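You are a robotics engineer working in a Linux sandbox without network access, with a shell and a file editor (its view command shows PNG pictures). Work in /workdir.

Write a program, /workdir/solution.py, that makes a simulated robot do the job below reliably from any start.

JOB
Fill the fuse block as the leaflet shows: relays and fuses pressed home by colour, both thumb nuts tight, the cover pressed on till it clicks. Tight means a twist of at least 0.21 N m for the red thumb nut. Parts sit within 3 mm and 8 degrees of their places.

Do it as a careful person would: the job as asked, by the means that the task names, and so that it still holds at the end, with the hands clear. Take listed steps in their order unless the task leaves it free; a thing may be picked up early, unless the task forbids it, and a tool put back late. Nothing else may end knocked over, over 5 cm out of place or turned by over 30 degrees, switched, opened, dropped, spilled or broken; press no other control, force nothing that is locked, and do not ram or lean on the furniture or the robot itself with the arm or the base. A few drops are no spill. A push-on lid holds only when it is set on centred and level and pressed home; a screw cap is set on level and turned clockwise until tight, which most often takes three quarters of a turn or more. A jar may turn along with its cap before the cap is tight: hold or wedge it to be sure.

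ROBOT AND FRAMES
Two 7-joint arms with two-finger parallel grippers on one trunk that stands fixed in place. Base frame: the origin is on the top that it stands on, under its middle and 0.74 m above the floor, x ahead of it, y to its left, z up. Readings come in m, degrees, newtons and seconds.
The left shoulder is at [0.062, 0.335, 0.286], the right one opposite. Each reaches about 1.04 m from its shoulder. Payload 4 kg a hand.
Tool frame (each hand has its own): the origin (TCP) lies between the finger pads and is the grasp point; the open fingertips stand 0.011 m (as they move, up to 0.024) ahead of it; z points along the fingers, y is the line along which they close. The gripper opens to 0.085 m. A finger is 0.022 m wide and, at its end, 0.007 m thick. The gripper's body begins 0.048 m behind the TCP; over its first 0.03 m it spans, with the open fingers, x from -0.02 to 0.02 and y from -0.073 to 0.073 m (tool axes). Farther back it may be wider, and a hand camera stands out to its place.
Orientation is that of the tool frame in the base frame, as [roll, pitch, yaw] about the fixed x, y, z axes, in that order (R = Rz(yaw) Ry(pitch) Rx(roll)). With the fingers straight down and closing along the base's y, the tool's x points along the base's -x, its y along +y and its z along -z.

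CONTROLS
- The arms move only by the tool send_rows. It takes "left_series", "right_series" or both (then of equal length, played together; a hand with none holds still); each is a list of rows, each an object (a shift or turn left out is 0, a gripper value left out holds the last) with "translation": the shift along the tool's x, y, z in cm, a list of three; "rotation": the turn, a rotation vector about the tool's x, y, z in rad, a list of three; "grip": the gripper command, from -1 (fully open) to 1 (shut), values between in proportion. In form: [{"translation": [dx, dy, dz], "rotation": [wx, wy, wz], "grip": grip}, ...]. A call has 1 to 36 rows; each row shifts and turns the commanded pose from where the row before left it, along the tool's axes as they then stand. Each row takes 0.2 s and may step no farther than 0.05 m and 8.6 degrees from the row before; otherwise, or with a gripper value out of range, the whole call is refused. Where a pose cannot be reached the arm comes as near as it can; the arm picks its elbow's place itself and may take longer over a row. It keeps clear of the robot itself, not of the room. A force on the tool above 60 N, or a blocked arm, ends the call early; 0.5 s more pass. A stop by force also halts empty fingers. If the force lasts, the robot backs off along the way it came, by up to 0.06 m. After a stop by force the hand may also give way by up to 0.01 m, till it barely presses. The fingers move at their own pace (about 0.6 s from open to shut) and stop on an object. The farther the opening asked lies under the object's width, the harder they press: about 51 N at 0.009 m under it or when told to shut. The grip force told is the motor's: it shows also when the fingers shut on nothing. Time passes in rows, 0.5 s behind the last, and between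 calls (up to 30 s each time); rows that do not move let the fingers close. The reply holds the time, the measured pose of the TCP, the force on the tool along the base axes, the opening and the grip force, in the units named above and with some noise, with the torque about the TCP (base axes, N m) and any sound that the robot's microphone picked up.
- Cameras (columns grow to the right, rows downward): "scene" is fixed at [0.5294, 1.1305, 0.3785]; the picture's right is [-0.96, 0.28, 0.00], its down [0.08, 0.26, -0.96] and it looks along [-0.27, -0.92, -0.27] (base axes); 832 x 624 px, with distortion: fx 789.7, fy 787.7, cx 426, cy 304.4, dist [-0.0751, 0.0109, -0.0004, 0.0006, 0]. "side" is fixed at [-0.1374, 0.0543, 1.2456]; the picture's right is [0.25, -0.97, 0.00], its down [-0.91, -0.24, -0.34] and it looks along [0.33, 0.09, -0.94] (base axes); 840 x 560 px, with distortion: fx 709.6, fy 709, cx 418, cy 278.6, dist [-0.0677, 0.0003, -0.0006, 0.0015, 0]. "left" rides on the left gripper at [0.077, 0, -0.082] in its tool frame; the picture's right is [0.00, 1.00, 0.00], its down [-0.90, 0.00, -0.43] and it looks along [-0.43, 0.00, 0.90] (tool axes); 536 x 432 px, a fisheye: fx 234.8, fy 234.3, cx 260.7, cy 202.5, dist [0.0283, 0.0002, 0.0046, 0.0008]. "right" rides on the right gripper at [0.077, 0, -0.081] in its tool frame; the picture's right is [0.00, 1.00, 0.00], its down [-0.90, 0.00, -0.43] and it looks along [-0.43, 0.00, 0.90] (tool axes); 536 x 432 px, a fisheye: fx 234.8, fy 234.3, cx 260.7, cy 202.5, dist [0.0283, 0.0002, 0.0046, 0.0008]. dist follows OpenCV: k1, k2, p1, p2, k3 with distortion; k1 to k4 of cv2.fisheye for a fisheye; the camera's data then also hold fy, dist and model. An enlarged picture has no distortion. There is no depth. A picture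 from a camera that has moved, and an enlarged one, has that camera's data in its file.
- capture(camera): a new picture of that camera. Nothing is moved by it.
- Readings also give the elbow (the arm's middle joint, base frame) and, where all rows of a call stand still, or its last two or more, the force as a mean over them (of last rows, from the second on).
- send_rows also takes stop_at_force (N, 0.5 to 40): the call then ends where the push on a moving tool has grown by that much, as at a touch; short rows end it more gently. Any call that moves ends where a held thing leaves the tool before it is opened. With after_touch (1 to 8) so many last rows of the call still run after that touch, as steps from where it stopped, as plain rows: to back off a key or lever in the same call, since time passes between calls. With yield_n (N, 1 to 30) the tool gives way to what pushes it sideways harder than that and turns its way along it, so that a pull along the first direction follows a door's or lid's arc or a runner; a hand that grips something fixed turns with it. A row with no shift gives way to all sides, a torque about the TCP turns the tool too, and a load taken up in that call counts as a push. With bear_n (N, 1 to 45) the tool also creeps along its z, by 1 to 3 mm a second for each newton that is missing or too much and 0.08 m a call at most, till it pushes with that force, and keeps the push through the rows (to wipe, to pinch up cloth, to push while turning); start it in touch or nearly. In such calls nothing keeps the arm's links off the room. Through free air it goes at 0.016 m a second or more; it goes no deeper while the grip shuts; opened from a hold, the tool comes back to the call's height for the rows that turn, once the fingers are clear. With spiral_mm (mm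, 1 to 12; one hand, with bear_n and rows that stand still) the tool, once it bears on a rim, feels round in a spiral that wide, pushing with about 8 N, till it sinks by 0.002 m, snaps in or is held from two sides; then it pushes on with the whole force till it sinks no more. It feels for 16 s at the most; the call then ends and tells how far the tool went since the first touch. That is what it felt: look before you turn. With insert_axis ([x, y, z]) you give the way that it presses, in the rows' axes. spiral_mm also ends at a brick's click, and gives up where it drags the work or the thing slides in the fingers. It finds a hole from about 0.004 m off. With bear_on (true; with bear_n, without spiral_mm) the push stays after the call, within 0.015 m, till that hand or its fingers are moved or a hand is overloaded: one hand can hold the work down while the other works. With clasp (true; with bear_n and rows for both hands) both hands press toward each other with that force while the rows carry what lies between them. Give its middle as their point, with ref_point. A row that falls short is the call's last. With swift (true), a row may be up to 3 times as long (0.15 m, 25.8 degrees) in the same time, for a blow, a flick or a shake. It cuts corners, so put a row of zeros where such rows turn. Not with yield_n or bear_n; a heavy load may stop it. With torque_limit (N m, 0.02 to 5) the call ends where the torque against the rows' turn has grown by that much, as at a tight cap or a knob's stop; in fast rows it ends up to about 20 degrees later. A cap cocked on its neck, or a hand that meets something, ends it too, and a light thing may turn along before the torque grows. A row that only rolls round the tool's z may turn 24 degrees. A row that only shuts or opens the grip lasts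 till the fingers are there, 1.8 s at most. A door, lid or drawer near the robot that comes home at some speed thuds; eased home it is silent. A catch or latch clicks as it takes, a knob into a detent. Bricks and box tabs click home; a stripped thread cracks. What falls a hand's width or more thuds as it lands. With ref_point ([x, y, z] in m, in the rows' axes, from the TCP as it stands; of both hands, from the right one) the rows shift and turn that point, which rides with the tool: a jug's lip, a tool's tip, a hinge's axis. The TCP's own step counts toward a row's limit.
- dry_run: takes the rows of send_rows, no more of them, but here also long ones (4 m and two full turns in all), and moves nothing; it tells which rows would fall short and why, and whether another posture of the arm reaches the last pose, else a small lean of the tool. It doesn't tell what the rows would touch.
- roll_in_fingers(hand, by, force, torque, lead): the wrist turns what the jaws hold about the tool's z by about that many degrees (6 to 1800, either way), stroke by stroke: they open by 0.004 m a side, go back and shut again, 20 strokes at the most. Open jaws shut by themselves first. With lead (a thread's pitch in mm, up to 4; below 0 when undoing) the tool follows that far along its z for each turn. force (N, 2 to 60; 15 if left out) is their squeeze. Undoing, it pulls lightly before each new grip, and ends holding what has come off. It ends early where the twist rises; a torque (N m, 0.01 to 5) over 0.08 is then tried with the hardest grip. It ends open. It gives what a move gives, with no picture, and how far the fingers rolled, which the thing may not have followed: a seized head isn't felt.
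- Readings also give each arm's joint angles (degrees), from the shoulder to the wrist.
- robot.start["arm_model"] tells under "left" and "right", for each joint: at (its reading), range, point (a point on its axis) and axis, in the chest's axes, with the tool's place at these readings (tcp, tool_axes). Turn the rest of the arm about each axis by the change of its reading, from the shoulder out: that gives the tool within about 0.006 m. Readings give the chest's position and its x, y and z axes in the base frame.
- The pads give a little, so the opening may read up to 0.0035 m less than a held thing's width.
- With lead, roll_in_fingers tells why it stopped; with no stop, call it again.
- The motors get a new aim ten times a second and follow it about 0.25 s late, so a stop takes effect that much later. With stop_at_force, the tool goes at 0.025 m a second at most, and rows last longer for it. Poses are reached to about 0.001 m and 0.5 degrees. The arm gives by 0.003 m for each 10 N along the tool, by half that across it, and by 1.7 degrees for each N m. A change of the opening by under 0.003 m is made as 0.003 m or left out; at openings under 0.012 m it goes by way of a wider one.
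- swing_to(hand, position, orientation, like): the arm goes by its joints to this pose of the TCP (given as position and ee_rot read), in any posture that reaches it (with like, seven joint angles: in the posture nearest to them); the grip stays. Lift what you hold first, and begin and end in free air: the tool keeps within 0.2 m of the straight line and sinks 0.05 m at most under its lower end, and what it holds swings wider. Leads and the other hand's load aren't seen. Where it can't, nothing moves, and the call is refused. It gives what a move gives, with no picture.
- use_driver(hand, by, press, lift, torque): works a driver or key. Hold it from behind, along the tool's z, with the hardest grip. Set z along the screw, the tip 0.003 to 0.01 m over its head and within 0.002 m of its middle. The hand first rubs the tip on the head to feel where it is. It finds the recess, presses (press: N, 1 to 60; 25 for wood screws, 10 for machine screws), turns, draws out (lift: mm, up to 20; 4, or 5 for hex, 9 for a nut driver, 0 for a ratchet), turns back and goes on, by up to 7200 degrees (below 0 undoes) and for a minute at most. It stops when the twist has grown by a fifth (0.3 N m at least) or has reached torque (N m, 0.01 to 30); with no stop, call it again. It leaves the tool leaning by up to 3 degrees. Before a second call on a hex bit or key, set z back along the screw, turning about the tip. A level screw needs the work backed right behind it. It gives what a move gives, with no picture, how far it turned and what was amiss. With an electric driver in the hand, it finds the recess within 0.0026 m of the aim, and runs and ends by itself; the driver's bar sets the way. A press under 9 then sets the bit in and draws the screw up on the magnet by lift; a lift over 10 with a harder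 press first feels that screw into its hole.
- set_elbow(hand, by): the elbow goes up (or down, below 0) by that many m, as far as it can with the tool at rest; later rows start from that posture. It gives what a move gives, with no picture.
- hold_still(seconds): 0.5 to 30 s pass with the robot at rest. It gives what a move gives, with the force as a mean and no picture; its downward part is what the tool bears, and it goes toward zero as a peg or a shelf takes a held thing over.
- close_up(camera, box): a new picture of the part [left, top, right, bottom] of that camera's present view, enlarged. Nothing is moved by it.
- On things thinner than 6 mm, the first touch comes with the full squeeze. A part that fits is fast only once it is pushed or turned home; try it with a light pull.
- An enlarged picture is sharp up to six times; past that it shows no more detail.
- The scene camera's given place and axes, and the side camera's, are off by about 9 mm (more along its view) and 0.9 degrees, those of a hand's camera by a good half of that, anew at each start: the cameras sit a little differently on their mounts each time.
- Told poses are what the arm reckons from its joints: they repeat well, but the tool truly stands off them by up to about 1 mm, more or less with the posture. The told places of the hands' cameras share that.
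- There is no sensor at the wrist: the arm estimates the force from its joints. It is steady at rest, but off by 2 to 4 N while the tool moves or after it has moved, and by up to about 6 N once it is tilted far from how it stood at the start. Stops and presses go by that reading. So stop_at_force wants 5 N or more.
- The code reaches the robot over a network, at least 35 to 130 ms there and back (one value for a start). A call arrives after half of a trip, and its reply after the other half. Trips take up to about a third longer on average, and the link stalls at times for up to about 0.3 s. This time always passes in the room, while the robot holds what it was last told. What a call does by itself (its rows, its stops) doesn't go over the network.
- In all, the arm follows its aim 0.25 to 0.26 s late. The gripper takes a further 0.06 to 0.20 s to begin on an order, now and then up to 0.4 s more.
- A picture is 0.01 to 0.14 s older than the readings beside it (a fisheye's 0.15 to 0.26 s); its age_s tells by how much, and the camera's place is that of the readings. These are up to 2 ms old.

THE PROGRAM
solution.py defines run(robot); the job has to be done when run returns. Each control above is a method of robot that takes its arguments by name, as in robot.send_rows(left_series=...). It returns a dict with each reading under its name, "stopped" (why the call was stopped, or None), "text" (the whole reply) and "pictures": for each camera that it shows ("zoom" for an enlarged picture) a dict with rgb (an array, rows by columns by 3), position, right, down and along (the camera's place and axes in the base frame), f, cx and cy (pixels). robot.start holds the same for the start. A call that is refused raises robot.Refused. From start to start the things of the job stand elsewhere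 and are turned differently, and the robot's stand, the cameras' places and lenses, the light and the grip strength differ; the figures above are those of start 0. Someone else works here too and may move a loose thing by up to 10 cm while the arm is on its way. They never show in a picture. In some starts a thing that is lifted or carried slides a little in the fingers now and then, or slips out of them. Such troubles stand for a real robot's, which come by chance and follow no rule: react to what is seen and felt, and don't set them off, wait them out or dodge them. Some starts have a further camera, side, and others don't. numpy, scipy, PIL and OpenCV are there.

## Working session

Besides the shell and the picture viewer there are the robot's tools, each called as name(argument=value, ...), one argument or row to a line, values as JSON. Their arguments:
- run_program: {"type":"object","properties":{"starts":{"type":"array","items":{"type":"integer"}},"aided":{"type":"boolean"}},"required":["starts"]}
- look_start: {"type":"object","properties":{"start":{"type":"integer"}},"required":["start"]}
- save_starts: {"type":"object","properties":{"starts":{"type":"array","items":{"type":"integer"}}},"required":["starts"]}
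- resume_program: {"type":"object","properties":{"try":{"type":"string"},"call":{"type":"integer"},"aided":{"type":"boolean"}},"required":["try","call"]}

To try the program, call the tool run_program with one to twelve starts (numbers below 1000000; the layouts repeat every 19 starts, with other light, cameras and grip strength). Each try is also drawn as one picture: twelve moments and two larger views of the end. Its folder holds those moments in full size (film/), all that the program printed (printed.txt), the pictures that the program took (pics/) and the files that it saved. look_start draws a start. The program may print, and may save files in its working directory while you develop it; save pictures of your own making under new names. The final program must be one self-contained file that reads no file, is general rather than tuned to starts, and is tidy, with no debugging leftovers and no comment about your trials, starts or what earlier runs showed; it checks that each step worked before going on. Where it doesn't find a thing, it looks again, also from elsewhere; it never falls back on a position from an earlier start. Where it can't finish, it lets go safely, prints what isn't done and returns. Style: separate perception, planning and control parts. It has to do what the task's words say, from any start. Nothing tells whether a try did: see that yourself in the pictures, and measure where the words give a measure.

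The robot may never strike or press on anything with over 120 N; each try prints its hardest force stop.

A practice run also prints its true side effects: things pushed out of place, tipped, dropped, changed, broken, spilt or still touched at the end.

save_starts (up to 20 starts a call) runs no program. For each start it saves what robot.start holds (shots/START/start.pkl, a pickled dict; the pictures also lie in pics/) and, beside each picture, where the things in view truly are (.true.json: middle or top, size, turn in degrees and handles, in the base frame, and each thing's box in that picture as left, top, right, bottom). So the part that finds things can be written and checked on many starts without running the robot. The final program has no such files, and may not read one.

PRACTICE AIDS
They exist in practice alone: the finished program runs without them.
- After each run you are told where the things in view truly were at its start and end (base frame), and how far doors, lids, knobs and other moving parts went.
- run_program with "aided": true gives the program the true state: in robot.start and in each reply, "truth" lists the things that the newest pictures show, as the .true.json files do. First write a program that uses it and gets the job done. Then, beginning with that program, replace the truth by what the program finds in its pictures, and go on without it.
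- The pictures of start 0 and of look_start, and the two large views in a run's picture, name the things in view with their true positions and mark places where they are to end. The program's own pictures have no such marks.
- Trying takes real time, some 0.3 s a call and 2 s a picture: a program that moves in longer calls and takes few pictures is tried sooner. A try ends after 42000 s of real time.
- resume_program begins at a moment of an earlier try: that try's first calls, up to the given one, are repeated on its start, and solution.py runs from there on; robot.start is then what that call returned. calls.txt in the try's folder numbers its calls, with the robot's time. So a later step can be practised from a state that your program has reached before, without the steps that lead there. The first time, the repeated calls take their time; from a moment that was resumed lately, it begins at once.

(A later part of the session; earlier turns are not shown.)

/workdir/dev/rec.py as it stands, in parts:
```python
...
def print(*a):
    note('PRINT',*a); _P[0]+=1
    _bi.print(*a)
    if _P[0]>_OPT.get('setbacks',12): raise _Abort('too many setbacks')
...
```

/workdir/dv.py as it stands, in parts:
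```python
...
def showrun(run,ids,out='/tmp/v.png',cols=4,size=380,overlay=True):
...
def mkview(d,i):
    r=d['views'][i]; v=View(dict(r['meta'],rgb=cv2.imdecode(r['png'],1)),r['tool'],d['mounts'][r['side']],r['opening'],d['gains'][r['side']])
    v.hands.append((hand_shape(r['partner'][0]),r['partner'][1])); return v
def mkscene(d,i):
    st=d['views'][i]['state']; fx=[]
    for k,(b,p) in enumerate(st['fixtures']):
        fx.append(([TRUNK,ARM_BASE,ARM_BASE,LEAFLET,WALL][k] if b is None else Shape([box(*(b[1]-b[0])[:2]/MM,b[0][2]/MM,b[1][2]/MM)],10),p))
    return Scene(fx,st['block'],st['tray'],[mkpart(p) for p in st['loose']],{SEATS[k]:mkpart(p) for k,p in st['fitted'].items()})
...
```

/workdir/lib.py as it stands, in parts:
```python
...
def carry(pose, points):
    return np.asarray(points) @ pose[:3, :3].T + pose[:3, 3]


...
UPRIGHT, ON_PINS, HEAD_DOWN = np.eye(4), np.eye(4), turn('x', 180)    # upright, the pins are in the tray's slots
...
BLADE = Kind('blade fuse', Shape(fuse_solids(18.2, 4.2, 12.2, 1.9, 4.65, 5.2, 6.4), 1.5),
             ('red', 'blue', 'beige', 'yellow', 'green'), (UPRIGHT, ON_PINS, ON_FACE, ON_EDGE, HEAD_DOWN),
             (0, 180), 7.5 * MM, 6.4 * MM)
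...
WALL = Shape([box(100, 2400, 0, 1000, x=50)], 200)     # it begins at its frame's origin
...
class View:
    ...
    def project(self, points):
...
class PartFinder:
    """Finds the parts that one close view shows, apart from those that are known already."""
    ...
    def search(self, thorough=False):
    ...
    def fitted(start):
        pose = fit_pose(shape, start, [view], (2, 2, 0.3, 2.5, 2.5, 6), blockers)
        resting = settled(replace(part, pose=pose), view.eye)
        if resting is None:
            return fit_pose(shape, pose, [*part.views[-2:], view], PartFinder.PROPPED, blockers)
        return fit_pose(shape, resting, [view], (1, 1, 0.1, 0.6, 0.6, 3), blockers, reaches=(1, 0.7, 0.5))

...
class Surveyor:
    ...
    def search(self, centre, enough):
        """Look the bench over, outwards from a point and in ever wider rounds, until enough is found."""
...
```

run_program(
  starts=[85,82,89,91],
  aided=true,
)

```text
start 85: the program ran to its end; ended at 1940 s after 873 calls; force stops 0; side effects: none; picture: runs/030_start85/film.png
truly, at the start (base frame, m): main fuse middle [0.202, -0.174, 0.028], turned -85.0 degrees; black plug-in relay middle [0.464, -0.072, 0.014], turned 99.0 degrees; grey plug-in relay middle [0.359, 0.023, 0.014], turned -167.0 degrees; green plug-in relay middle [0.375, -0.137, 0.014], turned 111.0 degrees; black plug-in relay middle [0.289, -0.268, 0.014], turned -137.0 degrees; grey plug-in relay middle [0.292, -0.055, 0.014], turned -158.0 degrees; orange maxi fuse middle [0.186, -0.075, 0.023], turned -85.0 degrees; blue maxi fuse middle [0.332, 0.09, 0.004], turned -21.0 degrees; green maxi fuse middle [0.189, -0.117, 0.023], turned -85.0 degrees; red maxi fuse middle [0.182, -0.034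, 0.023], turned -85.0 degrees; red blade fuse middle [0.13, -0.079, 0.021], turned -85.0 degrees; blue blade fuse middle [0.199, 0.086, 0.002], turned 24.0 degrees; beige blade fuse middle [0.135, -0.137, 0.021], turned -85.0 degrees; yellow blade fuse middle [0.125, -0.022, 0.021], turned -85.0 degrees; blue blade fuse middle [0.132, -0.108, 0.021], turned -85.0 degrees; green blade fuse middle [0.127, -0.05, 0.021], turned -85.0 degrees
truly, at the end (base frame, m): main fuse middle [0.177, 0.159, 0.045], turned -90.0 degrees; black plug-in relay middle [0.259, 0.336, 0.055], turned -90.0 degrees; grey plug-in relay middle [0.258, 0.288, 0.056], turned -90.0 degrees; green plug-in relay middle [0.259, 0.24, 0.056], turned -90.0 degrees; black plug-in relay middle [0.259, 0.192, 0.056], turned -90.0 degrees; grey plug-in relay middle [0.259, 0.144, 0.055], turned -90.0 degrees; orange maxi fuse middle [0.2, 0.343, 0.054], turned 90.0 degrees; blue maxi fuse middle [0.2, 0.304, 0.054], turned 90.0 degrees; green maxi fuse middle [0.2, 0.265, 0.054], turned 90.0 degrees; red maxi fuse middle [0.2, 0.226, 0.055], turned -90.0 degrees; red blade fuse middle [0.163, 0.349, 0.047], turned -90.0 degrees; blue blade fuse middle [0.163, 0.323, 0.047], turned 90.0 degrees; beige blade fuse middle [0.163, 0.297, 0.047], turned 90.0 degrees; yellow blade fuse middle [0.163, 0.271, 0.047], turned -90.0 degrees; blue blade fuse middle [0.163, 0.245, 0.046], turned 90.0 degrees; green blade fuse middle [0.163, 0.219, 0.047], turned -90.0 degrees
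green relay (FAN): the left arm was stopped: stopped (left hand): the held thing left the tool; the commanded pose is now the measured one
blue blade fuse (15 A): the blue blade fuse has slipped out of the right hand
The fuse block is filled and covered.

start 82: the program ran to its end; ended at 1473 s after 621 calls; force stops 0; side effects: none; picture: runs/030_start82/film.png
truly, at the start (base frame, m): main fuse middle [0.283, -0.206, 0.028], turned -90.0 degrees; black plug-in relay middle [0.333, -0.122, 0.025], turned -90.0 degrees; grey plug-in relay middle [0.396, -0.037, 0.014], turned -56.0 degrees; green plug-in relay middle [0.333, -0.17, 0.025], turned -90.0 degrees; black plug-in relay middle [0.39, -0.269, 0.014], turned 165.0 degrees; grey plug-in relay middle [0.333, -0.074, 0.025], turned -90.0 degrees; orange maxi fuse middle [0.275, -0.106, 0.023], turned -90.0 degrees; blue maxi fuse middle [0.305, 0.037, 0.004], turned -27.0 degrees; green maxi fuse middle [0.275, -0.148, 0.023], turned -90.0 degrees; red maxi fuse middle [0.275, -0.064, 0.023], turned -90.0 degrees; red blade fuse middle [0.087, 0.003, 0.002], turned -30.0 degrees; blue blade fuse middle [0.125, 0.055, 0.002], turned 124.0 degrees; beige blade fuse middle [-0.001, -0.087, 0.002], turned 8.0 degrees; yellow blade fuse middle [0.125, 0.155, 0.002], turned -56.0 degrees; blue blade fuse middle [0.153, -0.043, 0.002], turned -162.0 degrees; green blade fuse middle [0.219, -0.076, 0.021], turned -90.0 degrees
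truly, at the end (base frame, m): main fuse middle [0.227, 0.108, 0.045], turned -89.0 degrees; black plug-in relay middle [0.309, 0.286, 0.055], turned -90.0 degrees; grey plug-in relay middle [0.309, 0.094, 0.055], turned -90.0 degrees; green plug-in relay middle [0.309, 0.19, 0.055], turned -90.0 degrees; black plug-in relay middle [0.309, 0.142, 0.055], turned -90.0 degrees; grey plug-in relay middle [0.309, 0.238, 0.055], turned -90.0 degrees; orange maxi fuse middle [0.25, 0.293, 0.054], turned -90.0 degrees; blue maxi fuse middle [0.25, 0.254, 0.054], turned 90.0 degrees; green maxi fuse middle [0.25, 0.215, 0.054], turned -90.0 degrees; red maxi fuse middle [0.25, 0.176, 0.054], turned -90.0 degrees; red blade fuse middle [0.213, 0.299, 0.046], turned -90.0 degrees; blue blade fuse middle [0.125, 0.055, 0.002], turned 124.0 degrees; beige blade fuse middle [0.122, -0.111, 0.002], turned -120.0 degrees; yellow blade fuse middle [0.125, 0.155, 0.002], turned -56.0 degrees; blue blade fuse middle [0.213, 0.273, 0.047], turned 90.0 degrees; green blade fuse middle [0.219, -0.076, 0.021], turned -90.0 degrees
red thumb nut (outer stud): the red thumb nut has slipped out of the left hand
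red thumb nut (outer stud): the red thumb nut is no longer where it was
red thumb nut (outer stud): the hands find no way to meet
Traceback (most recent call last):
  File "solution.py", line 2635, in run
    try: (globals().get('_test') or Job.do)(J)
         ~~~~~~~~~~~~~~~~~~~~~~~~~~~~~~~~~~^^^
  File "solution.py", line 2483, in do
    self.persist(str(seat), functools.partial(self.fill, seat))
    ~~~~~~~~~~~~^^^^^^^^^^^^^^^^^^^^^^^^^^^^^^^^^^^^^^^^^^^^^^^
  File "solution.py", line 2496, in persist
    step()
    ~~~~^^
  File "solution.py", line 2609, in _rec_fill
    return _fill(self,seat)
  File "solution.py", line 2506, in fill
    self.fitter.fit(self.handler.fetch(seat), seat)
                    ~~~~~~~~~~~~~~~~~~^^^^^^
  File "solution.py", line 2157, in fetch
    pick = self.approach(seat)
  File "solution.py", line 2175, in approach
    self.surveyor.look_again(self.scene.loose_for(seat)[0])
                             ~~~~~~~~~~~~~~~~~~~~~~~~~~^^^
IndexError: list index out of range

start 89: the program ran to its end; ended at 1978 s after 935 calls; force stops 0; side effects: none; picture: runs/030_start89/film.png
truly, at the start (base frame, m): main fuse middle [0.333, -0.456, 0.028], turned -90.0 degrees; black plug-in relay middle [0.383, -0.372, 0.025], turned -90.0 degrees; grey plug-in relay middle [0.442, -0.262, 0.014], turned 61.0 degrees; green plug-in relay middle [0.383, -0.42, 0.025], turned -90.0 degrees; black plug-in relay middle [0.469, -0.547, 0.014], turned 25.0 degrees; grey plug-in relay middle [0.383, -0.324, 0.025], turned -90.0 degrees; orange maxi fuse middle [0.325, -0.356, 0.023], turned -90.0 degrees; blue maxi fuse middle [0.325, -0.272, 0.023], turned -90.0 degrees; green maxi fuse middle [0.325, -0.398, 0.023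], turned -90.0 degrees; red maxi fuse middle [0.325, -0.314, 0.023], turned -90.0 degrees; red blade fuse middle [0.135, -0.297, 0.002], turned -164.0 degrees; blue blade fuse middle [0.165, -0.185, 0.002], turned 45.0 degrees; beige blade fuse middle [0.269, -0.413, 0.021], turned -90.0 degrees; yellow blade fuse middle [0.219, -0.269, 0.002], turned 60.0 degrees; blue blade fuse middle [0.19, -0.408, 0.002], turned 112.0 degrees; green blade fuse middle [0.129, -0.246, 0.002], turned 28.0 degrees
truly, at the end (base frame, m): main fuse middle [0.277, -0.141, 0.045], turned -90.0 degrees; black plug-in relay middle [0.359, 0.036, 0.055], turned -90.0 degrees; grey plug-in relay middle [0.359, -0.156, 0.055], turned -90.0 degrees; green plug-in relay middle [0.359, -0.06, 0.055], turned -90.0 degrees; black plug-in relay middle [0.359, -0.108, 0.055], turned -90.0 degrees; grey plug-in relay middle [0.359, -0.012, 0.055], turned -90.0 degrees; orange maxi fuse middle [0.3, 0.043, 0.055], turned -90.0 degrees; blue maxi fuse middle [0.3, 0.004, 0.054], turned -90.0 degrees; green maxi fuse middle [0.3, -0.035, 0.054], turned 90.0 degrees; red maxi fuse middle [0.3, -0.074, 0.054], turned -90.0 degrees; red blade fuse middle [0.263, 0.049, 0.046], turned 90.0 degrees; blue blade fuse middle [0.263, 0.023, 0.046], turned 90.0 degrees; beige blade fuse middle [0.263, -0.003, 0.047], turned 90.0 degrees; yellow blade fuse middle [0.263, -0.029, 0.047], turned 90.0 degrees; blue blade fuse middle [0.263, -0.055, 0.047], turned 90.0 degrees; green blade fuse middle [0.263, -0.081, 0.046], turned 90.0 degrees
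red blade fuse (10 A): the part does not come to lie where it can be gripped
red blade fuse (10 A): the part does not come to lie where it can be gripped
red blade fuse (10 A): the right arm finds no free way
red blade fuse (10 A): the right arm finds no free way
red blade fuse (10 A): the red blade fuse is no longer where it was
The fuse block is filled and covered.

start 91: the program ran to its end; ended at 1751 s after 776 calls; force stops 0; side effects: none; picture: runs/030_start91/film.png
truly, at the start (base frame, m): main fuse middle [0.333, -0.556, 0.028], turned -90.0 degrees; black plug-in relay middle [0.442, -0.468, 0.014], turned -111.0 degrees; grey plug-in relay middle [0.478, -0.377, 0.014], turned 17.0 degrees; green plug-in relay middle [0.383, -0.52, 0.025], turned -90.0 degrees; black plug-in relay middle [0.383, -0.568, 0.025], turned -90.0 degrees; grey plug-in relay middle [0.383, -0.424, 0.025], turned -90.0 degrees; orange maxi fuse middle [0.325, -0.456, 0.023], turned -90.0 degrees; blue maxi fuse middle [0.328, -0.317, 0.004], turned -161.0 degrees; green maxi fuse middle [0.325, -0.498, 0.023], turned -90.0 degrees; red maxi fuse middle [0.325, -0.414, 0.023], turned -90.0 degrees; red blade fuse middle [0.269, -0.455, 0.021], turned -90.0 degrees; blue blade fuse middle [0.169, -0.311, 0.002], turned 129.0 degrees; beige blade fuse middle [0.269, -0.513, 0.021], turned -90.0 degrees; yellow blade fuse middle [0.224, -0.306, 0.002], turned -106.0 degrees; blue blade fuse middle [0.117, -0.411, 0.002], turned -21.0 degrees; green blade fuse middle [0.269, -0.426, 0.021], turned -90.0 degrees
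truly, at the end (base frame, m): main fuse middle [0.277, -0.242, 0.045], turned 90.0 degrees; black plug-in relay middle [0.359, -0.208, 0.055], turned -90.0 degrees; grey plug-in relay middle [0.359, -0.256, 0.055], turned -90.0 degrees; green plug-in relay middle [0.359, -0.16, 0.055], turned -90.0 degrees; black plug-in relay middle [0.359, -0.064, 0.055], turned -90.0 degrees; grey plug-in relay middle [0.359, -0.112, 0.055], turned -90.0 degrees; orange maxi fuse middle [0.3, -0.057, 0.054], turned -90.0 degrees; blue maxi fuse middle [0.3, -0.096, 0.054], turned 90.0 degrees; green maxi fuse middle [0.3, -0.135, 0.055], turned -90.0 degrees; red maxi fuse middle [0.3, -0.174, 0.054], turned 90.0 degrees; red blade fuse middle [0.263, -0.051, 0.047], turned 90.0 degrees; blue blade fuse middle [0.263, -0.077, 0.046], turned 90.0 degrees; beige blade fuse middle [0.263, -0.103, 0.046], turned 90.0 degrees; yellow blade fuse middle [0.263, -0.129, 0.046], turned 90.0 degrees; blue blade fuse middle [0.263, -0.155, 0.046], turned -90.0 degrees; green blade fuse middle [0.263, -0.181, 0.047], turned 90.0 degrees
blue blade fuse (15 A): the blue blade fuse is no longer where it was
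The fuse block is filled and covered.
```

```bash
cd /workdir
F='snapshot|   press|held err|line_up|lowered|send_rows|roll_in|felt|look_at'
./lg 030_start82 210 "$F" | tail -62
```

```text
#184 t515 v43 shut left w 27.9 for 27.8
#190 t526 v44 measure_load left 1 moved [-0.1  0.4  0.1] ang 0.1 q 0.88
#202 t712 v45 pick_for == black relay (MAIN): right fit at [ 0.332 -0.122  0.031] q0.82 up 1.00 lean 0 gripcost 0.2 
#211 t727 v47 shut right w 27.9 for 28.0
#217 t741 v48 measure_load right 1 moved [-0.5  0.   0.7] ang 1.9 q 0.88
#228 t757 v49 pick_for == grey relay (FUEL): right fit at [ 0.333 -0.075  0.032] q0.78 up 0.99 lean 7 gripcost 0.2 
#237 t772 v51 shut right w 27.9 for 28.0
#241 t780 v52 measure_load right 1 moved [-0.8  0.2  0.3] ang 1.4 q 0.85
#253 t796 v53 pick_for == green relay (FAN): right fit at [ 0.333 -0.17   0.03 ] q0.88 up 1.00 lean 0 gripcost 0.2 
#262 t812 v55 shut right w 27.9 for 28.0
#266 t819 v56 measure_load right 1 moved [-0.3  0.   0.7] ang 1.9 q 0.85
#278 t836 v57 pick_for == black relay (START): left pass at [ 0.395 -0.27   0.014] q0.89 up -0.01 lean 0 gripcost 0.2 cpu 2.2
#290 t863 v59 shut left w 27.9 for 28.0
#297 t884 v61 measure_load left 2 moved [ 0.1  0.4 -0. ] ang 1.0 q 0.87
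#300 t886 v63 measure_load left 2 moved [ 0.5 -0.1 -0.2] ang 0.6 q 0.90
#303 t890 v63 shut right w 27.9 for 28.0
#311 t910 v64 measure_load right 1 moved [-0.9  0.5  0.7] ang 1.0 q 0.90
#322 t926 v65 pick_for == grey relay (SPARK): left pass at [ 0.393 -0.032  0.014] q0.80 up -0.00 lean 0 gripcost 0.1 cpu 2.1
#334 t949 v67 shut left w 27.9 for 28.0
#341 t966 v69 measure_load left 2 moved [-0.3  0.2  0.4] ang 1.3 q 0.85
#344 t968 v71 measure_load left 2 moved [ 0.3  0.1 -0.3] ang 0.4 q 0.85
#347 t972 v71 shut right w 27.9 for 28.0
#355 t992 v72 measure_load right 1 moved [-0.7  0.3  0.6] ang 2.4 q 0.89
#367 t1010 v73 pick_for == orange maxi fuse (40 A): right fit at [ 0.275 -0.106  0.029] q0.87 up 1.00 lean 0 gripcost 0.2 
#376 t1025 v75 shut right w 8.8 for 8.9
#381 t1034 v76 measure_load right 1 moved [-0.5  0.4  0.2] ang 0.7 q 0.86
#390 t1047 v77 pick_for == blue maxi fuse (60 A): left pass at [0.301 0.031 0.004] q0.82 up 0.00 lean 0 gripcost 0.3 
#403 t1073 v79 shut left w 29.3 for 29.3
#411 t1088 v81 measure_load left 2 moved [-0.5  0.4  0.9] ang 1.1 q 0.91
#414 t1090 v83 measure_load left 2 moved [-0.   0.1  0. ] ang 0.3 q 0.90
#417 t1095 v83 shut right w 8.8 for 8.9
#425 t1113 v84 measure_load right 1 moved [-0.5  0.3  0.1] ang 1.2 q 0.82
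#434 t1126 v85 pick_for == green maxi fuse (30 A): right fit at [ 0.275 -0.148  0.029] q0.92 up 1.00 lean 0 gripcost 0.2 
#443 t1140 v87 shut right w 8.8 for 8.9
#447 t1147 v88 measure_load right 1 moved [0.9 0.5 1.2] ang 1.0 q 0.77
#457 t1161 v89 pick_for == red maxi fuse (50 A): right fit at [ 0.275 -0.064  0.029] q0.98 up 1.00 lean 0 gripcost 0.2 
#466 t1175 v91 shut right w 8.8 for 8.9
#471 t1183 v92 measure_load right 1 moved [-0.2  0.3  0.3] ang 0.9 q 0.82
#481 t1197 v93 pick_for == red blade fuse (10 A): right move at [0.084 0.    0.003] q0.87 up -0.00 lean 45 gripcost 13.9 cpu 3.4
#491 t1214 v95 shut right w 19.1 for 19.2
#492 t1216 v95 resting_place [ 0.42 -0.08  0.02] 
#499 t1233 v96 pick_for == red blade fuse (10 A): left pass at [ 0.401 -0.071  0.003] q0.93 up 0.00 lean 0 gripcost 4.2 
#511 t1275 v98 shut left w 18.5 for 18.2
#513 t1277 v98     REFUSED left [0.42  0.02  0.142] [ 14.  33.   0. 120. -76.  45. -39.] swing_to was refused: it found no way there; nothing moved
#514 t1277 v98     REFUSED left [0.42  0.02  0.142] [ 14.  33.   0. 120. -76.  45. -39.] swing_to was refused: it found no way there; nothing moved
#515 t1277 v98     REFUSED left [ 0.405 -0.024  0.22 ] [  38.   18.   -0.  108.  -22.   36. -150.] swing_to was refused: it found no way there; nothing moved
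#517 t1282 v98     REFUSED left [0.42  0.02  0.142] [ 14.  33.   0. 120. -76.  45. -39.] swing_to was refused: it found no way there; nothing moved
#526 t1303 v100 measure_load left 2 moved [-1.   0.4  0.5] ang 1.8 q 0.86
#529 t1305 v102 measure_load left 2 moved [ 0.1  0.2 -0.2] ang 0.3 q 0.86
#532 t1309 v102 shut right w 5.3 for 5.1
#539 t1325 v103 measure_load right 1 moved [-0.5  0.5 -0.3] ang 1.1 q 0.79
#554 t1345 v104 pick_for == blue blade fuse (15 A): left pass at [ 0.151 -0.04   0.003] q0.82 up 0.00 lean 0 gripcost 4.2 
#566 t1370 v106 shut left w 18.5 for 18.2
#574 t1386 v108 measure_load left 2 moved [-0.3  0.4  0.1] ang 0.3 q 0.84
#577 t1388 v110 measure_load left 2 moved [-0.1  0.   0.1] ang 2.2 q 0.86
#580 t1393 v110 shut right w 5.3 for 5.1
#587 t1408 v111 measure_load right 1 moved [-0.6  0.5 -0.4] ang 0.7 q 0.78
#601 t1426 v112 pick_for == beige blade fuse (5 A): left move at [-0.    -0.09   0.003] q0.78 up 0.00 lean 0 gripcost 1.4 
#613 t1452 v114 shut left w 19.1 for 19.2
#614 t1454 v114 resting_place [ 0.12  -0.11   0.003] 
#621 t1472 v115 CRASH Traceback (most recent call last): |   File "solution.py", line 2635, in run |     try: (globals().get('_test') or Job.do)(J) |          ~~~~~~~~~~~~~~~~~~~~~~~~~~~~~~~~~~^^^ |   File "sol
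#621 t1472 v115 END real 1418 cpu 80
```

```bash
cd /workdir && F='snapshot|   press|held err|line_up|lowered|send_rows|roll_in|felt|look_at'
./lg 030_start82 210 "$F" | head -32; ./py - <<E
from dv import *
d=showrun('030_start82',[113,114,115,33,34,35,36,37,38,39,40,41],cols=4,size=330,overlay='after')
for i in (113,114,115): print(i,d['views'][i]['tag'],[(t[1],carry(t[2],BLADE.shape.middle)) for t in d['views'][i]['state']['loose'] if t[0]=='blade fuse'])
E
```

```text
#45 t95 v14 calibrate True [309.513 190.519] -89.84 [308.535 189.906] -89.84 
#61 t123 v19 begin wall 0.655 19 [] cpu 15.4
#61 t123 v19 pick_for == teal main fuse (125 A): left fit at [ 0.283 -0.206  0.028] q0.91 up 1.00 lean 1 gripcost 0.3 
#73 t147 v21 shut left w 16.7 for 16.6
#77 t154 v22 measure_load left 1 moved [-0.   0.5  0.1] ang 0.1 q 0.88
#83 t163 v23 pick_for == red thumb nut (inner stud): left fit at [ 0.225 -0.172  0.027] q0.91 up 1.00 lean 0 gripcost 0.7 
#92 t176 v25 shut left w 27.3 for 27.8
#96 t182 v26 measure_load left 1 moved [-0.2  0.4  0.2] ang 0.4 q 0.86
#108 t367 v27 pick_for == red thumb nut (outer stud): left fit at [ 0.124 -0.204  0.009] q0.89 up 1.00 lean 0 gripcost 0.7 
#117 t380 v29 shut left w 27.3 for 27.8
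#118 t382 v29 PRINT red thumb nut (outer stud): the red thumb nut has slipped out of the left hand
#126 t400 v31 pick_for == red thumb nut (outer stud): left pass at [ 0.116 -0.2    0.014] q0.69 up -0.61 lean 0 gripcost 1.7 
#132 t417 v32 PRINT red thumb nut (outer stud): the red thumb nut is no longer where it was
#132 t417 v32 pick_for == red thumb nut (outer stud): left pass at [ 0.118 -0.201  0.014] q0.62 up 0.00 lean 0 gripcost 0.6 
#141 t428 v34 shut left w 27.5 for 27.8
#148 t444 v36 measure_load left 2 moved [ 0.5 -0.6  2.7] ang 36.8 q 0.84
#149 t447 v36 PRINT red thumb nut (outer stud): the hands find no way to meet
#149 t447 v36 resting_place [0.39  0.04  0.015] 
#150 t447 v36     REFUSED left [0.389 0.092 0.084] [  9.  35.   0. 128. -77.  37. 152.] swing_to was refused: it found no way there; nothing moved
#152 t451 v36     REFUSED left [0.389 0.092 0.084] [  9.  35.   0. 128. -77.  37. 152.] swing_to was refused: it found no way there; nothing moved
#159 t470 v37 pick_for == red thumb nut (outer stud): right pass at [0.386 0.04  0.014] q0.91 up 0.03 lean 0 gripcost 0.6 
#171 t494 v39 shut right w 27.5 for 27.8
#178 t508 v41 measure_load right 2 moved [0.2 0.5 0.1] ang 1.2 q 0.89
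#181 t510 v43 measure_load right 2 moved [ 0.3  0.2 -0.3] ang 0.4 q 0.88
#184 t515 v43 shut left w 27.9 for 27.8
#190 t526 v44 measure_load left 1 moved [-0.1  0.4  0.1] ang 0.1 q 0.88
#202 t712 v45 pick_for == black relay (MAIN): right fit at [ 0.332 -0.122  0.031] q0.82 up 1.00 lean 0 gripcost 0.2 
#211 t727 v47 shut right w 27.9 for 28.0
#217 t741 v48 measure_load right 1 moved [-0.5  0.   0.7] ang 1.9 q 0.88
#228 t757 v49 pick_for == grey relay (FUEL): right fit at [ 0.333 -0.075  0.032] q0.78 up 0.99 lean 7 gripcost 0.2 
#237 t772 v51 shut right w 27.9 for 28.0
#241 t780 v52 measure_load right 1 moved [-0.8  0.2  0.3] ang 1.4 q 0.85Traceback (most recent call last):
  File "<stdin>", line 2, in <module>
  File "/workdir/dv.py", line 48, in showrun
    r=d['views'][i]; v=mkview(d,i)
      ~~~~~~~~~~^^^
IndexError: list index out of range
```

View /tmp/v.png

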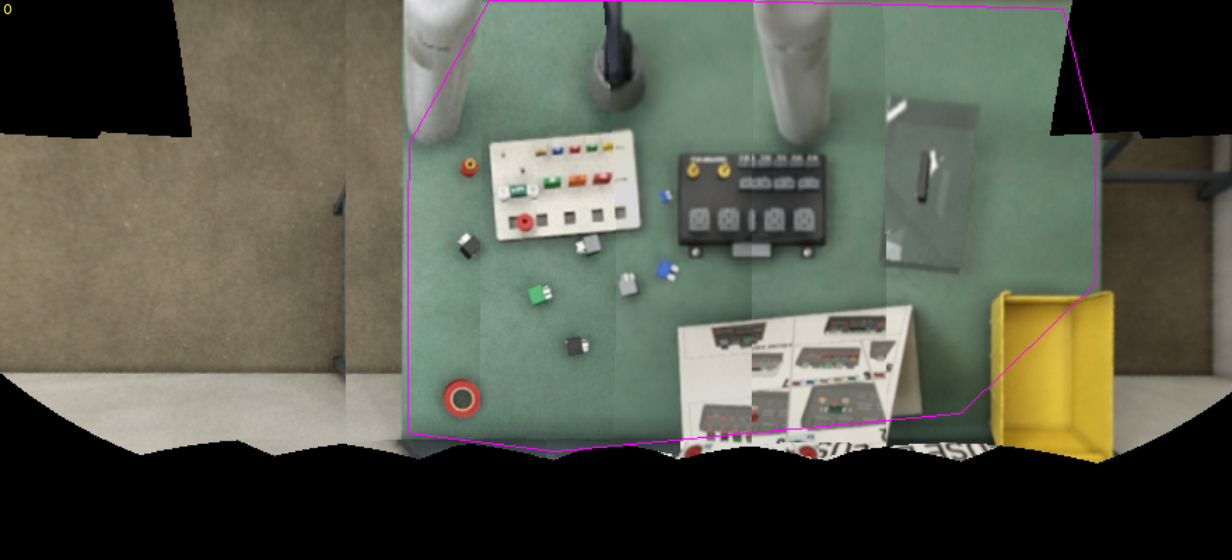

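```bash
cd /workdir && ./py - <<E
from dv import *
d=showrun('030_start82',[112,113,114,28,29,30,31,32,33,34,35,36],cols=4,size=330,overlay='after')
i=114; v=mkview(d,i); sc=mkscene(d,i); F=PartFinder(v,sc,[*sc.loose,*sc.fitted.values()]); print(F.search())
P=F.palette; px=v.project(np.array([0.122,-0.111,0.004])).astype(int); print(px,P.image[px[1],px[0]],cv2.cvtColor(P.image,cv2.COLOR_RGB2HSV)[px[1]-20:px[1]+21:8,px[0]],P.bench_value,P.per_mm,[(k,m[px[1]-30:px[1]+30,px[0]-30:px[0]+30].sum()) for k,m in P.masks.items()])
E
```

```text
[]
[268 274] [256.53 249.93 218.01] [[ 41.59   0.23 239.74]
 [ 46.89   0.17 256.08]
 [ 48.7    0.15 256.17]
 [ 51.04   0.15 256.47]
 [ 54.38   0.14 253.65]
 [165.16   0.14 159.77]] 177.10956 4.385365195828084 [('red', np.int64(0)), ('orange', np.int64(0)), ('beige', np.int64(658)), ('yellow', np.int64(0)), ('green', np.int64(0)), ('teal', np.int64(0)), ('blue', np.int64(0)), ('black', np.int64(854)), ('grey', np.int64(854))]
```

View /tmp/v.png

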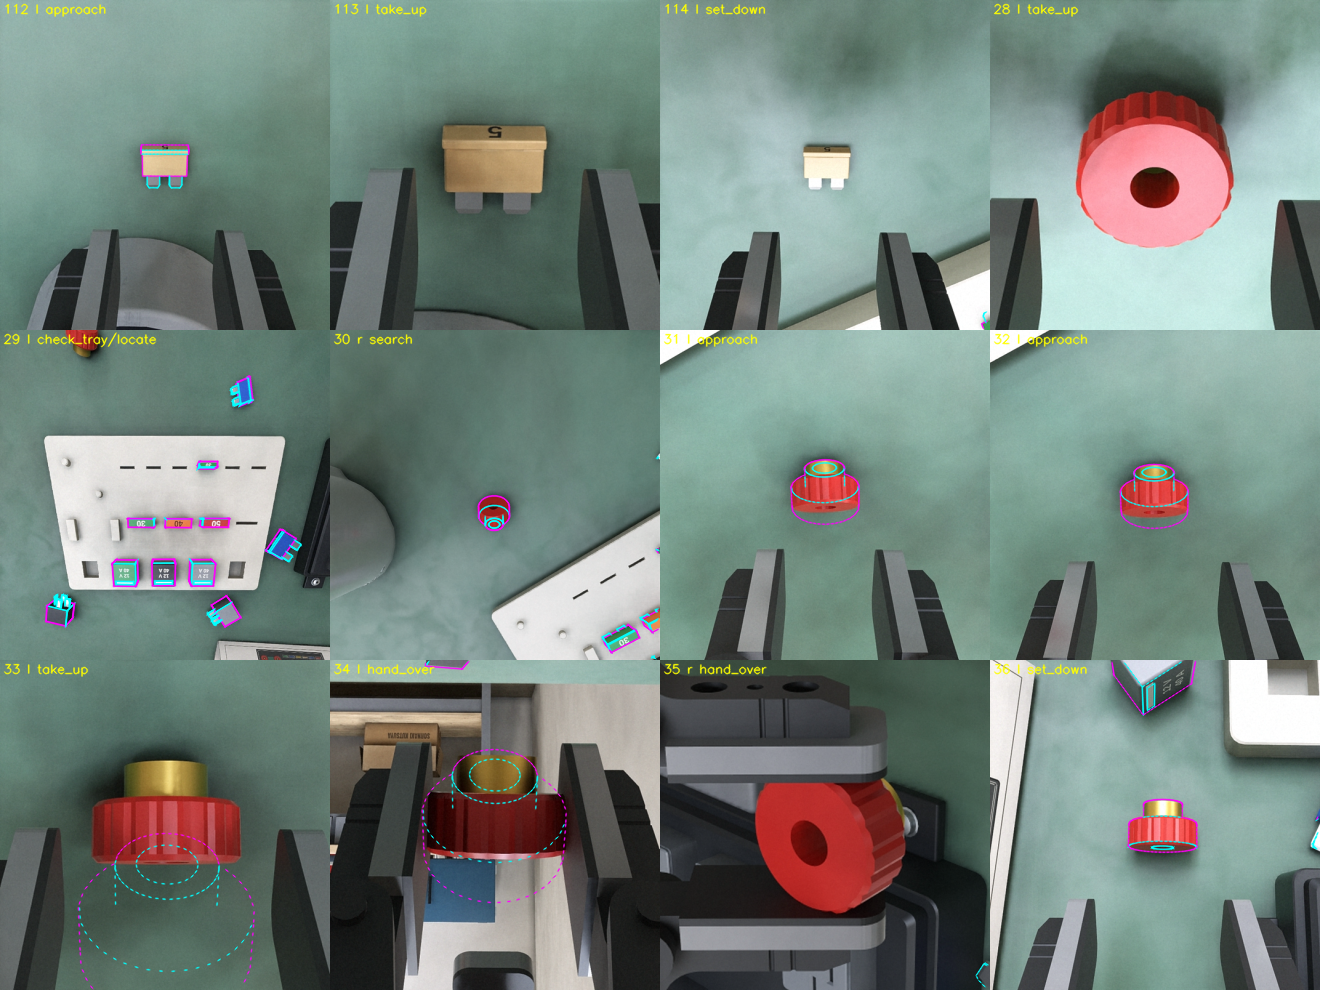

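```bash
cd /workdir && F='snapshot|   press|held err|line_up|lowered|send_rows|roll_in|felt|look_at|measure_load'
./lg 030_start89 190 "$F" | grep -A48 -m1 "red blade"; echo; ./lg 030_start91 190 "$F" | grep -B3 -A3 -E "PRINT blue|REFUSED"| head -40
```

```text
#417 t1044 v80 pick_for == red blade fuse (10 A): left drag at [ 0.134 -0.293  0.003] q0.86 up 0.00 lean 40 gripcost 6.7 cpu 2.7
#428 t1064 v82 pick_for == red blade fuse (10 A): left drag at [ 0.16  -0.307  0.003] q0.89 up 0.00 lean 20 gripcost 3.3 cpu 2.1
#439 t1081 v84 pick_for == red blade fuse (10 A): left drag at [ 0.175 -0.332  0.003] q0.91 up -0.00 lean 20 gripcost 3.3 cpu 4.2
#450 t1100 v86 pick_for == red blade fuse (10 A): left drag at [ 0.161 -0.308  0.003] q0.92 up 0.00 lean 20 gripcost 3.3 cpu 2.2
#461 t1119 v88 PRINT red blade fuse (10 A): the part does not come to lie where it can be gripped
#461 t1119 v88 pick_for == red blade fuse (10 A): left drag at [ 0.175 -0.333  0.003] q0.94 up 0.00 lean 20 gripcost 3.3 cpu 4.4
#472 t1137 v90 pick_for == red blade fuse (10 A): left drag at [ 0.161 -0.307  0.003] q0.94 up 0.00 lean 20 gripcost 3.3 cpu 2.8
#483 t1156 v92 pick_for == red blade fuse (10 A): left drag at [ 0.176 -0.331  0.003] q0.92 up 0.00 lean 20 gripcost 3.3 cpu 4.5
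#494 t1175 v94 pick_for == red blade fuse (10 A): left drag at [ 0.161 -0.306  0.003] q0.89 up -0.00 lean 40 gripcost 6.7 cpu 2.7
#505 t1193 v96 PRINT red blade fuse (10 A): the part does not come to lie where it can be gripped
#505 t1193 v96 pick_for == red blade fuse (10 A): right drag at [ 0.175 -0.33   0.003] q0.87 up 0.00 lean 40 gripcost 6.7 cpu 4.4
#517 t1222 v98 pick_for == red blade fuse (10 A): left drag at [ 0.161 -0.307  0.003] q0.81 up 0.00 lean 40 gripcost 6.7 cpu 3.2
#531 t1248 v100 pick_for == red blade fuse (10 A): left drag at [ 0.176 -0.331  0.003] q0.90 up -0.00 lean 20 gripcost 3.3 cpu 5.3
#542 t1270 v102 pick_for == red blade fuse (10 A): right move at [ 0.167 -0.348  0.003] q0.98 up -0.00 lean 45 gripcost 13.9 cpu 3.2
#551 t1284 v104 shut right w 19.2 for 19.2
#552 t1286 v104 resting_place [ 0.18  -0.08   0.021] cpu 3.1
#557 t1306 v104     REFUSED right [ 0.18  -0.008  0.075] [ 57.  63. -40.  82.  32.  95. 164.] swing_to was refused: it found no way there; nothing moved
#559 t1309 v104     REFUSED right [ 0.18  -0.008  0.075] [ 57.  63. -40.  82.  32.  95. 164.] swing_to was refused: it found no way there; nothing moved
#561 t1311 v104     REFUSED right [ 0.18  -0.008  0.075] [ 57.  63. -40.  82.  32.  95. 164.] swing_to was refused: it found no way there; nothing moved
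#565 t1329 v104     REFUSED right [ 0.18  -0.008  0.075] [ 57.  63. -40.  82.  32.  95. 164.] swing_to was refused: it found no way there; nothing moved
#567 t1333 v104     REFUSED right [ 0.18  -0.008  0.075] [ 57.  63. -40.  82.  32.  95. 164.] swing_to was refused: it found no way there; nothing moved
#569 t1334 v104     REFUSED right [ 0.18  -0.008  0.075] [ 57.  63. -40.  82.  32.  95. 164.] swing_to was refused: it found no way there; nothing moved
#569 t1334 v104 PRINT red blade fuse (10 A): the right arm finds no free way
#569 t1334 v104 resting_place [ 0.15  -0.08   0.021] cpu 3.5
#570 t1334 v104     REFUSED right [ 0.186 -0.017  0.075] [ 54.  57. -20.  83.   8.  87. 164.] swing_to was refused: it found no way there; nothing moved
#571 t1334 v104     REFUSED right [ 0.186 -0.017  0.075] [ 54.  57. -20.  83.   8.  87. 164.] swing_to was refused: it found no way there; nothing moved
#573 t1341 v104     REFUSED right [ 0.186 -0.017  0.075] [ 54.  57. -20.  83.   8.  87. 164.] swing_to was refused: it found no way there; nothing moved
#575 t1343 v104     REFUSED right [ 0.186 -0.017  0.075] [ 54.  57. -20.  83.   8.  87. 164.] swing_to was refused: it found no way there; nothing moved
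#579 t1362 v104     REFUSED right [ 0.186 -0.017  0.075] [ 54.  57. -20.  83.   8.  87. 164.] swing_to was refused: it found no way there; nothing moved
#581 t1365 v104     REFUSED right [ 0.186 -0.017  0.075] [ 54.  57. -20.  83.   8.  87. 164.] swing_to was refused: it found no way there; nothing moved
#583 t1367 v104     REFUSED right [ 0.186 -0.017  0.075] [ 54.  57. -20.  83.   8.  87. 164.] swing_to was refused: it found no way there; nothing moved
#583 t1367 v104 PRINT red blade fuse (10 A): the right arm finds no free way
#583 t1367 v104 resting_place [ 0.18  -0.11   0.003] cpu 2.9
#589 t1385 v105 pick_for == red blade fuse (10 A): left pass at [ 0.18  -0.109  0.003] q0.92 up 0.02 lean 0 gripcost 4.4 
#599 t1407 v107 PRINT red blade fuse (10 A): the red blade fuse is no longer where it was
#607 t1422 v109 pick_for == red blade fuse (10 A): right drag at [ 0.215 -0.016  0.003] q0.85 up -0.00 lean 0 gripcost 0.0 cpu 5.8
#617 t1443 v111 pick_for == red blade fuse (10 A): right pass at [0.172 0.007 0.003] q0.93 up 0.00 lean 0 gripcost 4.2 
#626 t1457 v113 shut right w 18.4 for 18.2
#640 t1481 v117 shut left w 5.1 for 5.1
#660 t1508 v119 pick_for == blue blade fuse (15 A): left pass at [ 0.167 -0.186  0.003] q0.77 up 0.00 lean 0 gripcost 4.2 
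#669 t1523 v121 shut left w 18.4 for 18.2
#684 t1554 v125 shut right w 5.1 for 5.1
#706 t1588 v127 pick_for == beige blade fuse (5 A): right fit at [ 0.269 -0.413  0.024] q0.91 up 1.00 lean 20 gripcost 7.5 
#715 t1604 v129 shut right w 5.1 for 5.1
#732 t1635 v131 pick_for == yellow blade fuse (20 A): left pass at [ 0.221 -0.27   0.003] q0.73 up 0.00 lean 0 gripcost 4.2 
#744 t1659 v133 shut left w 18.4 for 18.2
#758 t1685 v137 shut right w 5.1 for 5.1
#777 t1712 v139 pick_for == blue blade fuse (15 A): left drag at [ 0.193 -0.407  0.003] q0.82 up -0.00 lean 20 gripcost 3.3 cpu 2.9
#790 t1738 v141 pick_for == blue blade fuse (15 A): left move at [ 0.17  -0.39   0.003] q0.98 up -0.00 lean 15 gripcost 5.9 cpu 3.2

#572 t1400 v109 resting_place [ 0.18  -0.11   0.003] 
#579 t1414 v110 pick_for == yellow blade fuse (20 A): left pass at [ 0.18  -0.111  0.003] q0.97 up 0.02 lean 0 gripcost 4.3 
#588 t1425 v112 shut left w 18.4 for 18.2
#591 t1434 v112     REFUSED left [0.42  0.02  0.142] [ 14.  33.   0. 120. -76.  45. -39.] swing_to was refused: it found no way there; nothing moved
#592 t1434 v112     REFUSED left [0.42  0.02  0.142] [ 14.  33.   0. 120. -76.  45. -39.] swing_to was refused: it found no way there; nothing moved
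#593 t1434 v112     REFUSED left [ 0.359 -0.016  0.22 ] [  35.   11.    0.  129.  -71.   22. -101.] swing_to was refused: it found no way there; nothing moved
#595 t1436 v112     REFUSED left [0.42  0.02  0.142] [ 14.  33.   0. 120. -76.  45. -39.] swing_to was refused: it found no way there; nothing moved
#610 t1463 v116 shut right w 5.1 for 5.1
#629 t1489 v118 pick_for == blue blade fuse (15 A): right move at [ 0.115 -0.414  0.003] q0.81 up -0.00 lean 45 gripcost 13.9 cpu 2.3
#640 t1510 v120 shut right w 19.2 for 19.2
#641 t1512 v120 resting_place [0.42  0.01  0.013] cpu 3.1
#643 t1522 v120     REFUSED right [ 0.456 -0.052  0.077] [ 10.  51.   0.  93. -47.  65. 142.] swing_to was refused: it found no way there; nothing moved
#645 t1527 v120     REFUSED right [ 0.456 -0.052  0.077] [ 10.  51.   0.  93. -47.  65. 142.] swing_to was refused: it found no way there; nothing moved
#646 t1527 v120     REFUSED right [ 0.365 -0.157  0.22 ] [-13.  21. -20. 111. -29.  64. 163.] swing_to was refused: it found no way there; nothing moved
#648 t1530 v120     REFUSED right [ 0.456 -0.052  0.077] [ 10.  51.   0.  93. -47.  65. 142.] swing_to was refused: it found no way there; nothing moved
#656 t1552 v121 pick_for == blue blade fuse (15 A): right pass at [0.425 0.    0.003] q0.96 up -0.00 lean 0 gripcost 4.1 
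#664 t1566 v123 PRINT blue blade fuse (15 A): the blue blade fuse is no longer where it was
#670 t1576 v125 pick_for == blue blade fuse (15 A): right pass at [0.431 0.09  0.003] q0.86 up -0.01 lean 0 gripcost 4.1 
#679 t1589 v127 shut right w 18.4 for 18.2
#682 t1598 v127     REFUSED right [ 0.42  -0.02   0.142] [ 14.  33.   0. 120. -76.  45. -39.] swing_to was refused: it found no way there; nothing moved
#683 t1598 v127     REFUSED right [ 0.42  -0.02   0.142] [ 14.  33.   0. 120. -76.  45. -39.] swing_to was refused: it found no way there; nothing moved
#684 t1598 v127     REFUSED right [0.421 0.01  0.22 ] [  28.   16.    0.  120.  -64.   28. -103.] swing_to was refused: it found no way there; nothing moved
#686 t1600 v127     REFUSED right [ 0.42  -0.02   0.142] [ 14.  33.   0. 120. -76.  45. -39.] swing_to was refused: it found no way there; nothing moved
#701 t1628 v131 shut left w 5.1 for 5.1
#721 t1660 v133 pick_for == green blade fuse (30 A): right fit at [ 0.269 -0.426  0.024] q0.92 up 1.00 lean 20 gripcost 7.5 
#730 t1673 v135 shut right w 5.1 for 5.1
```

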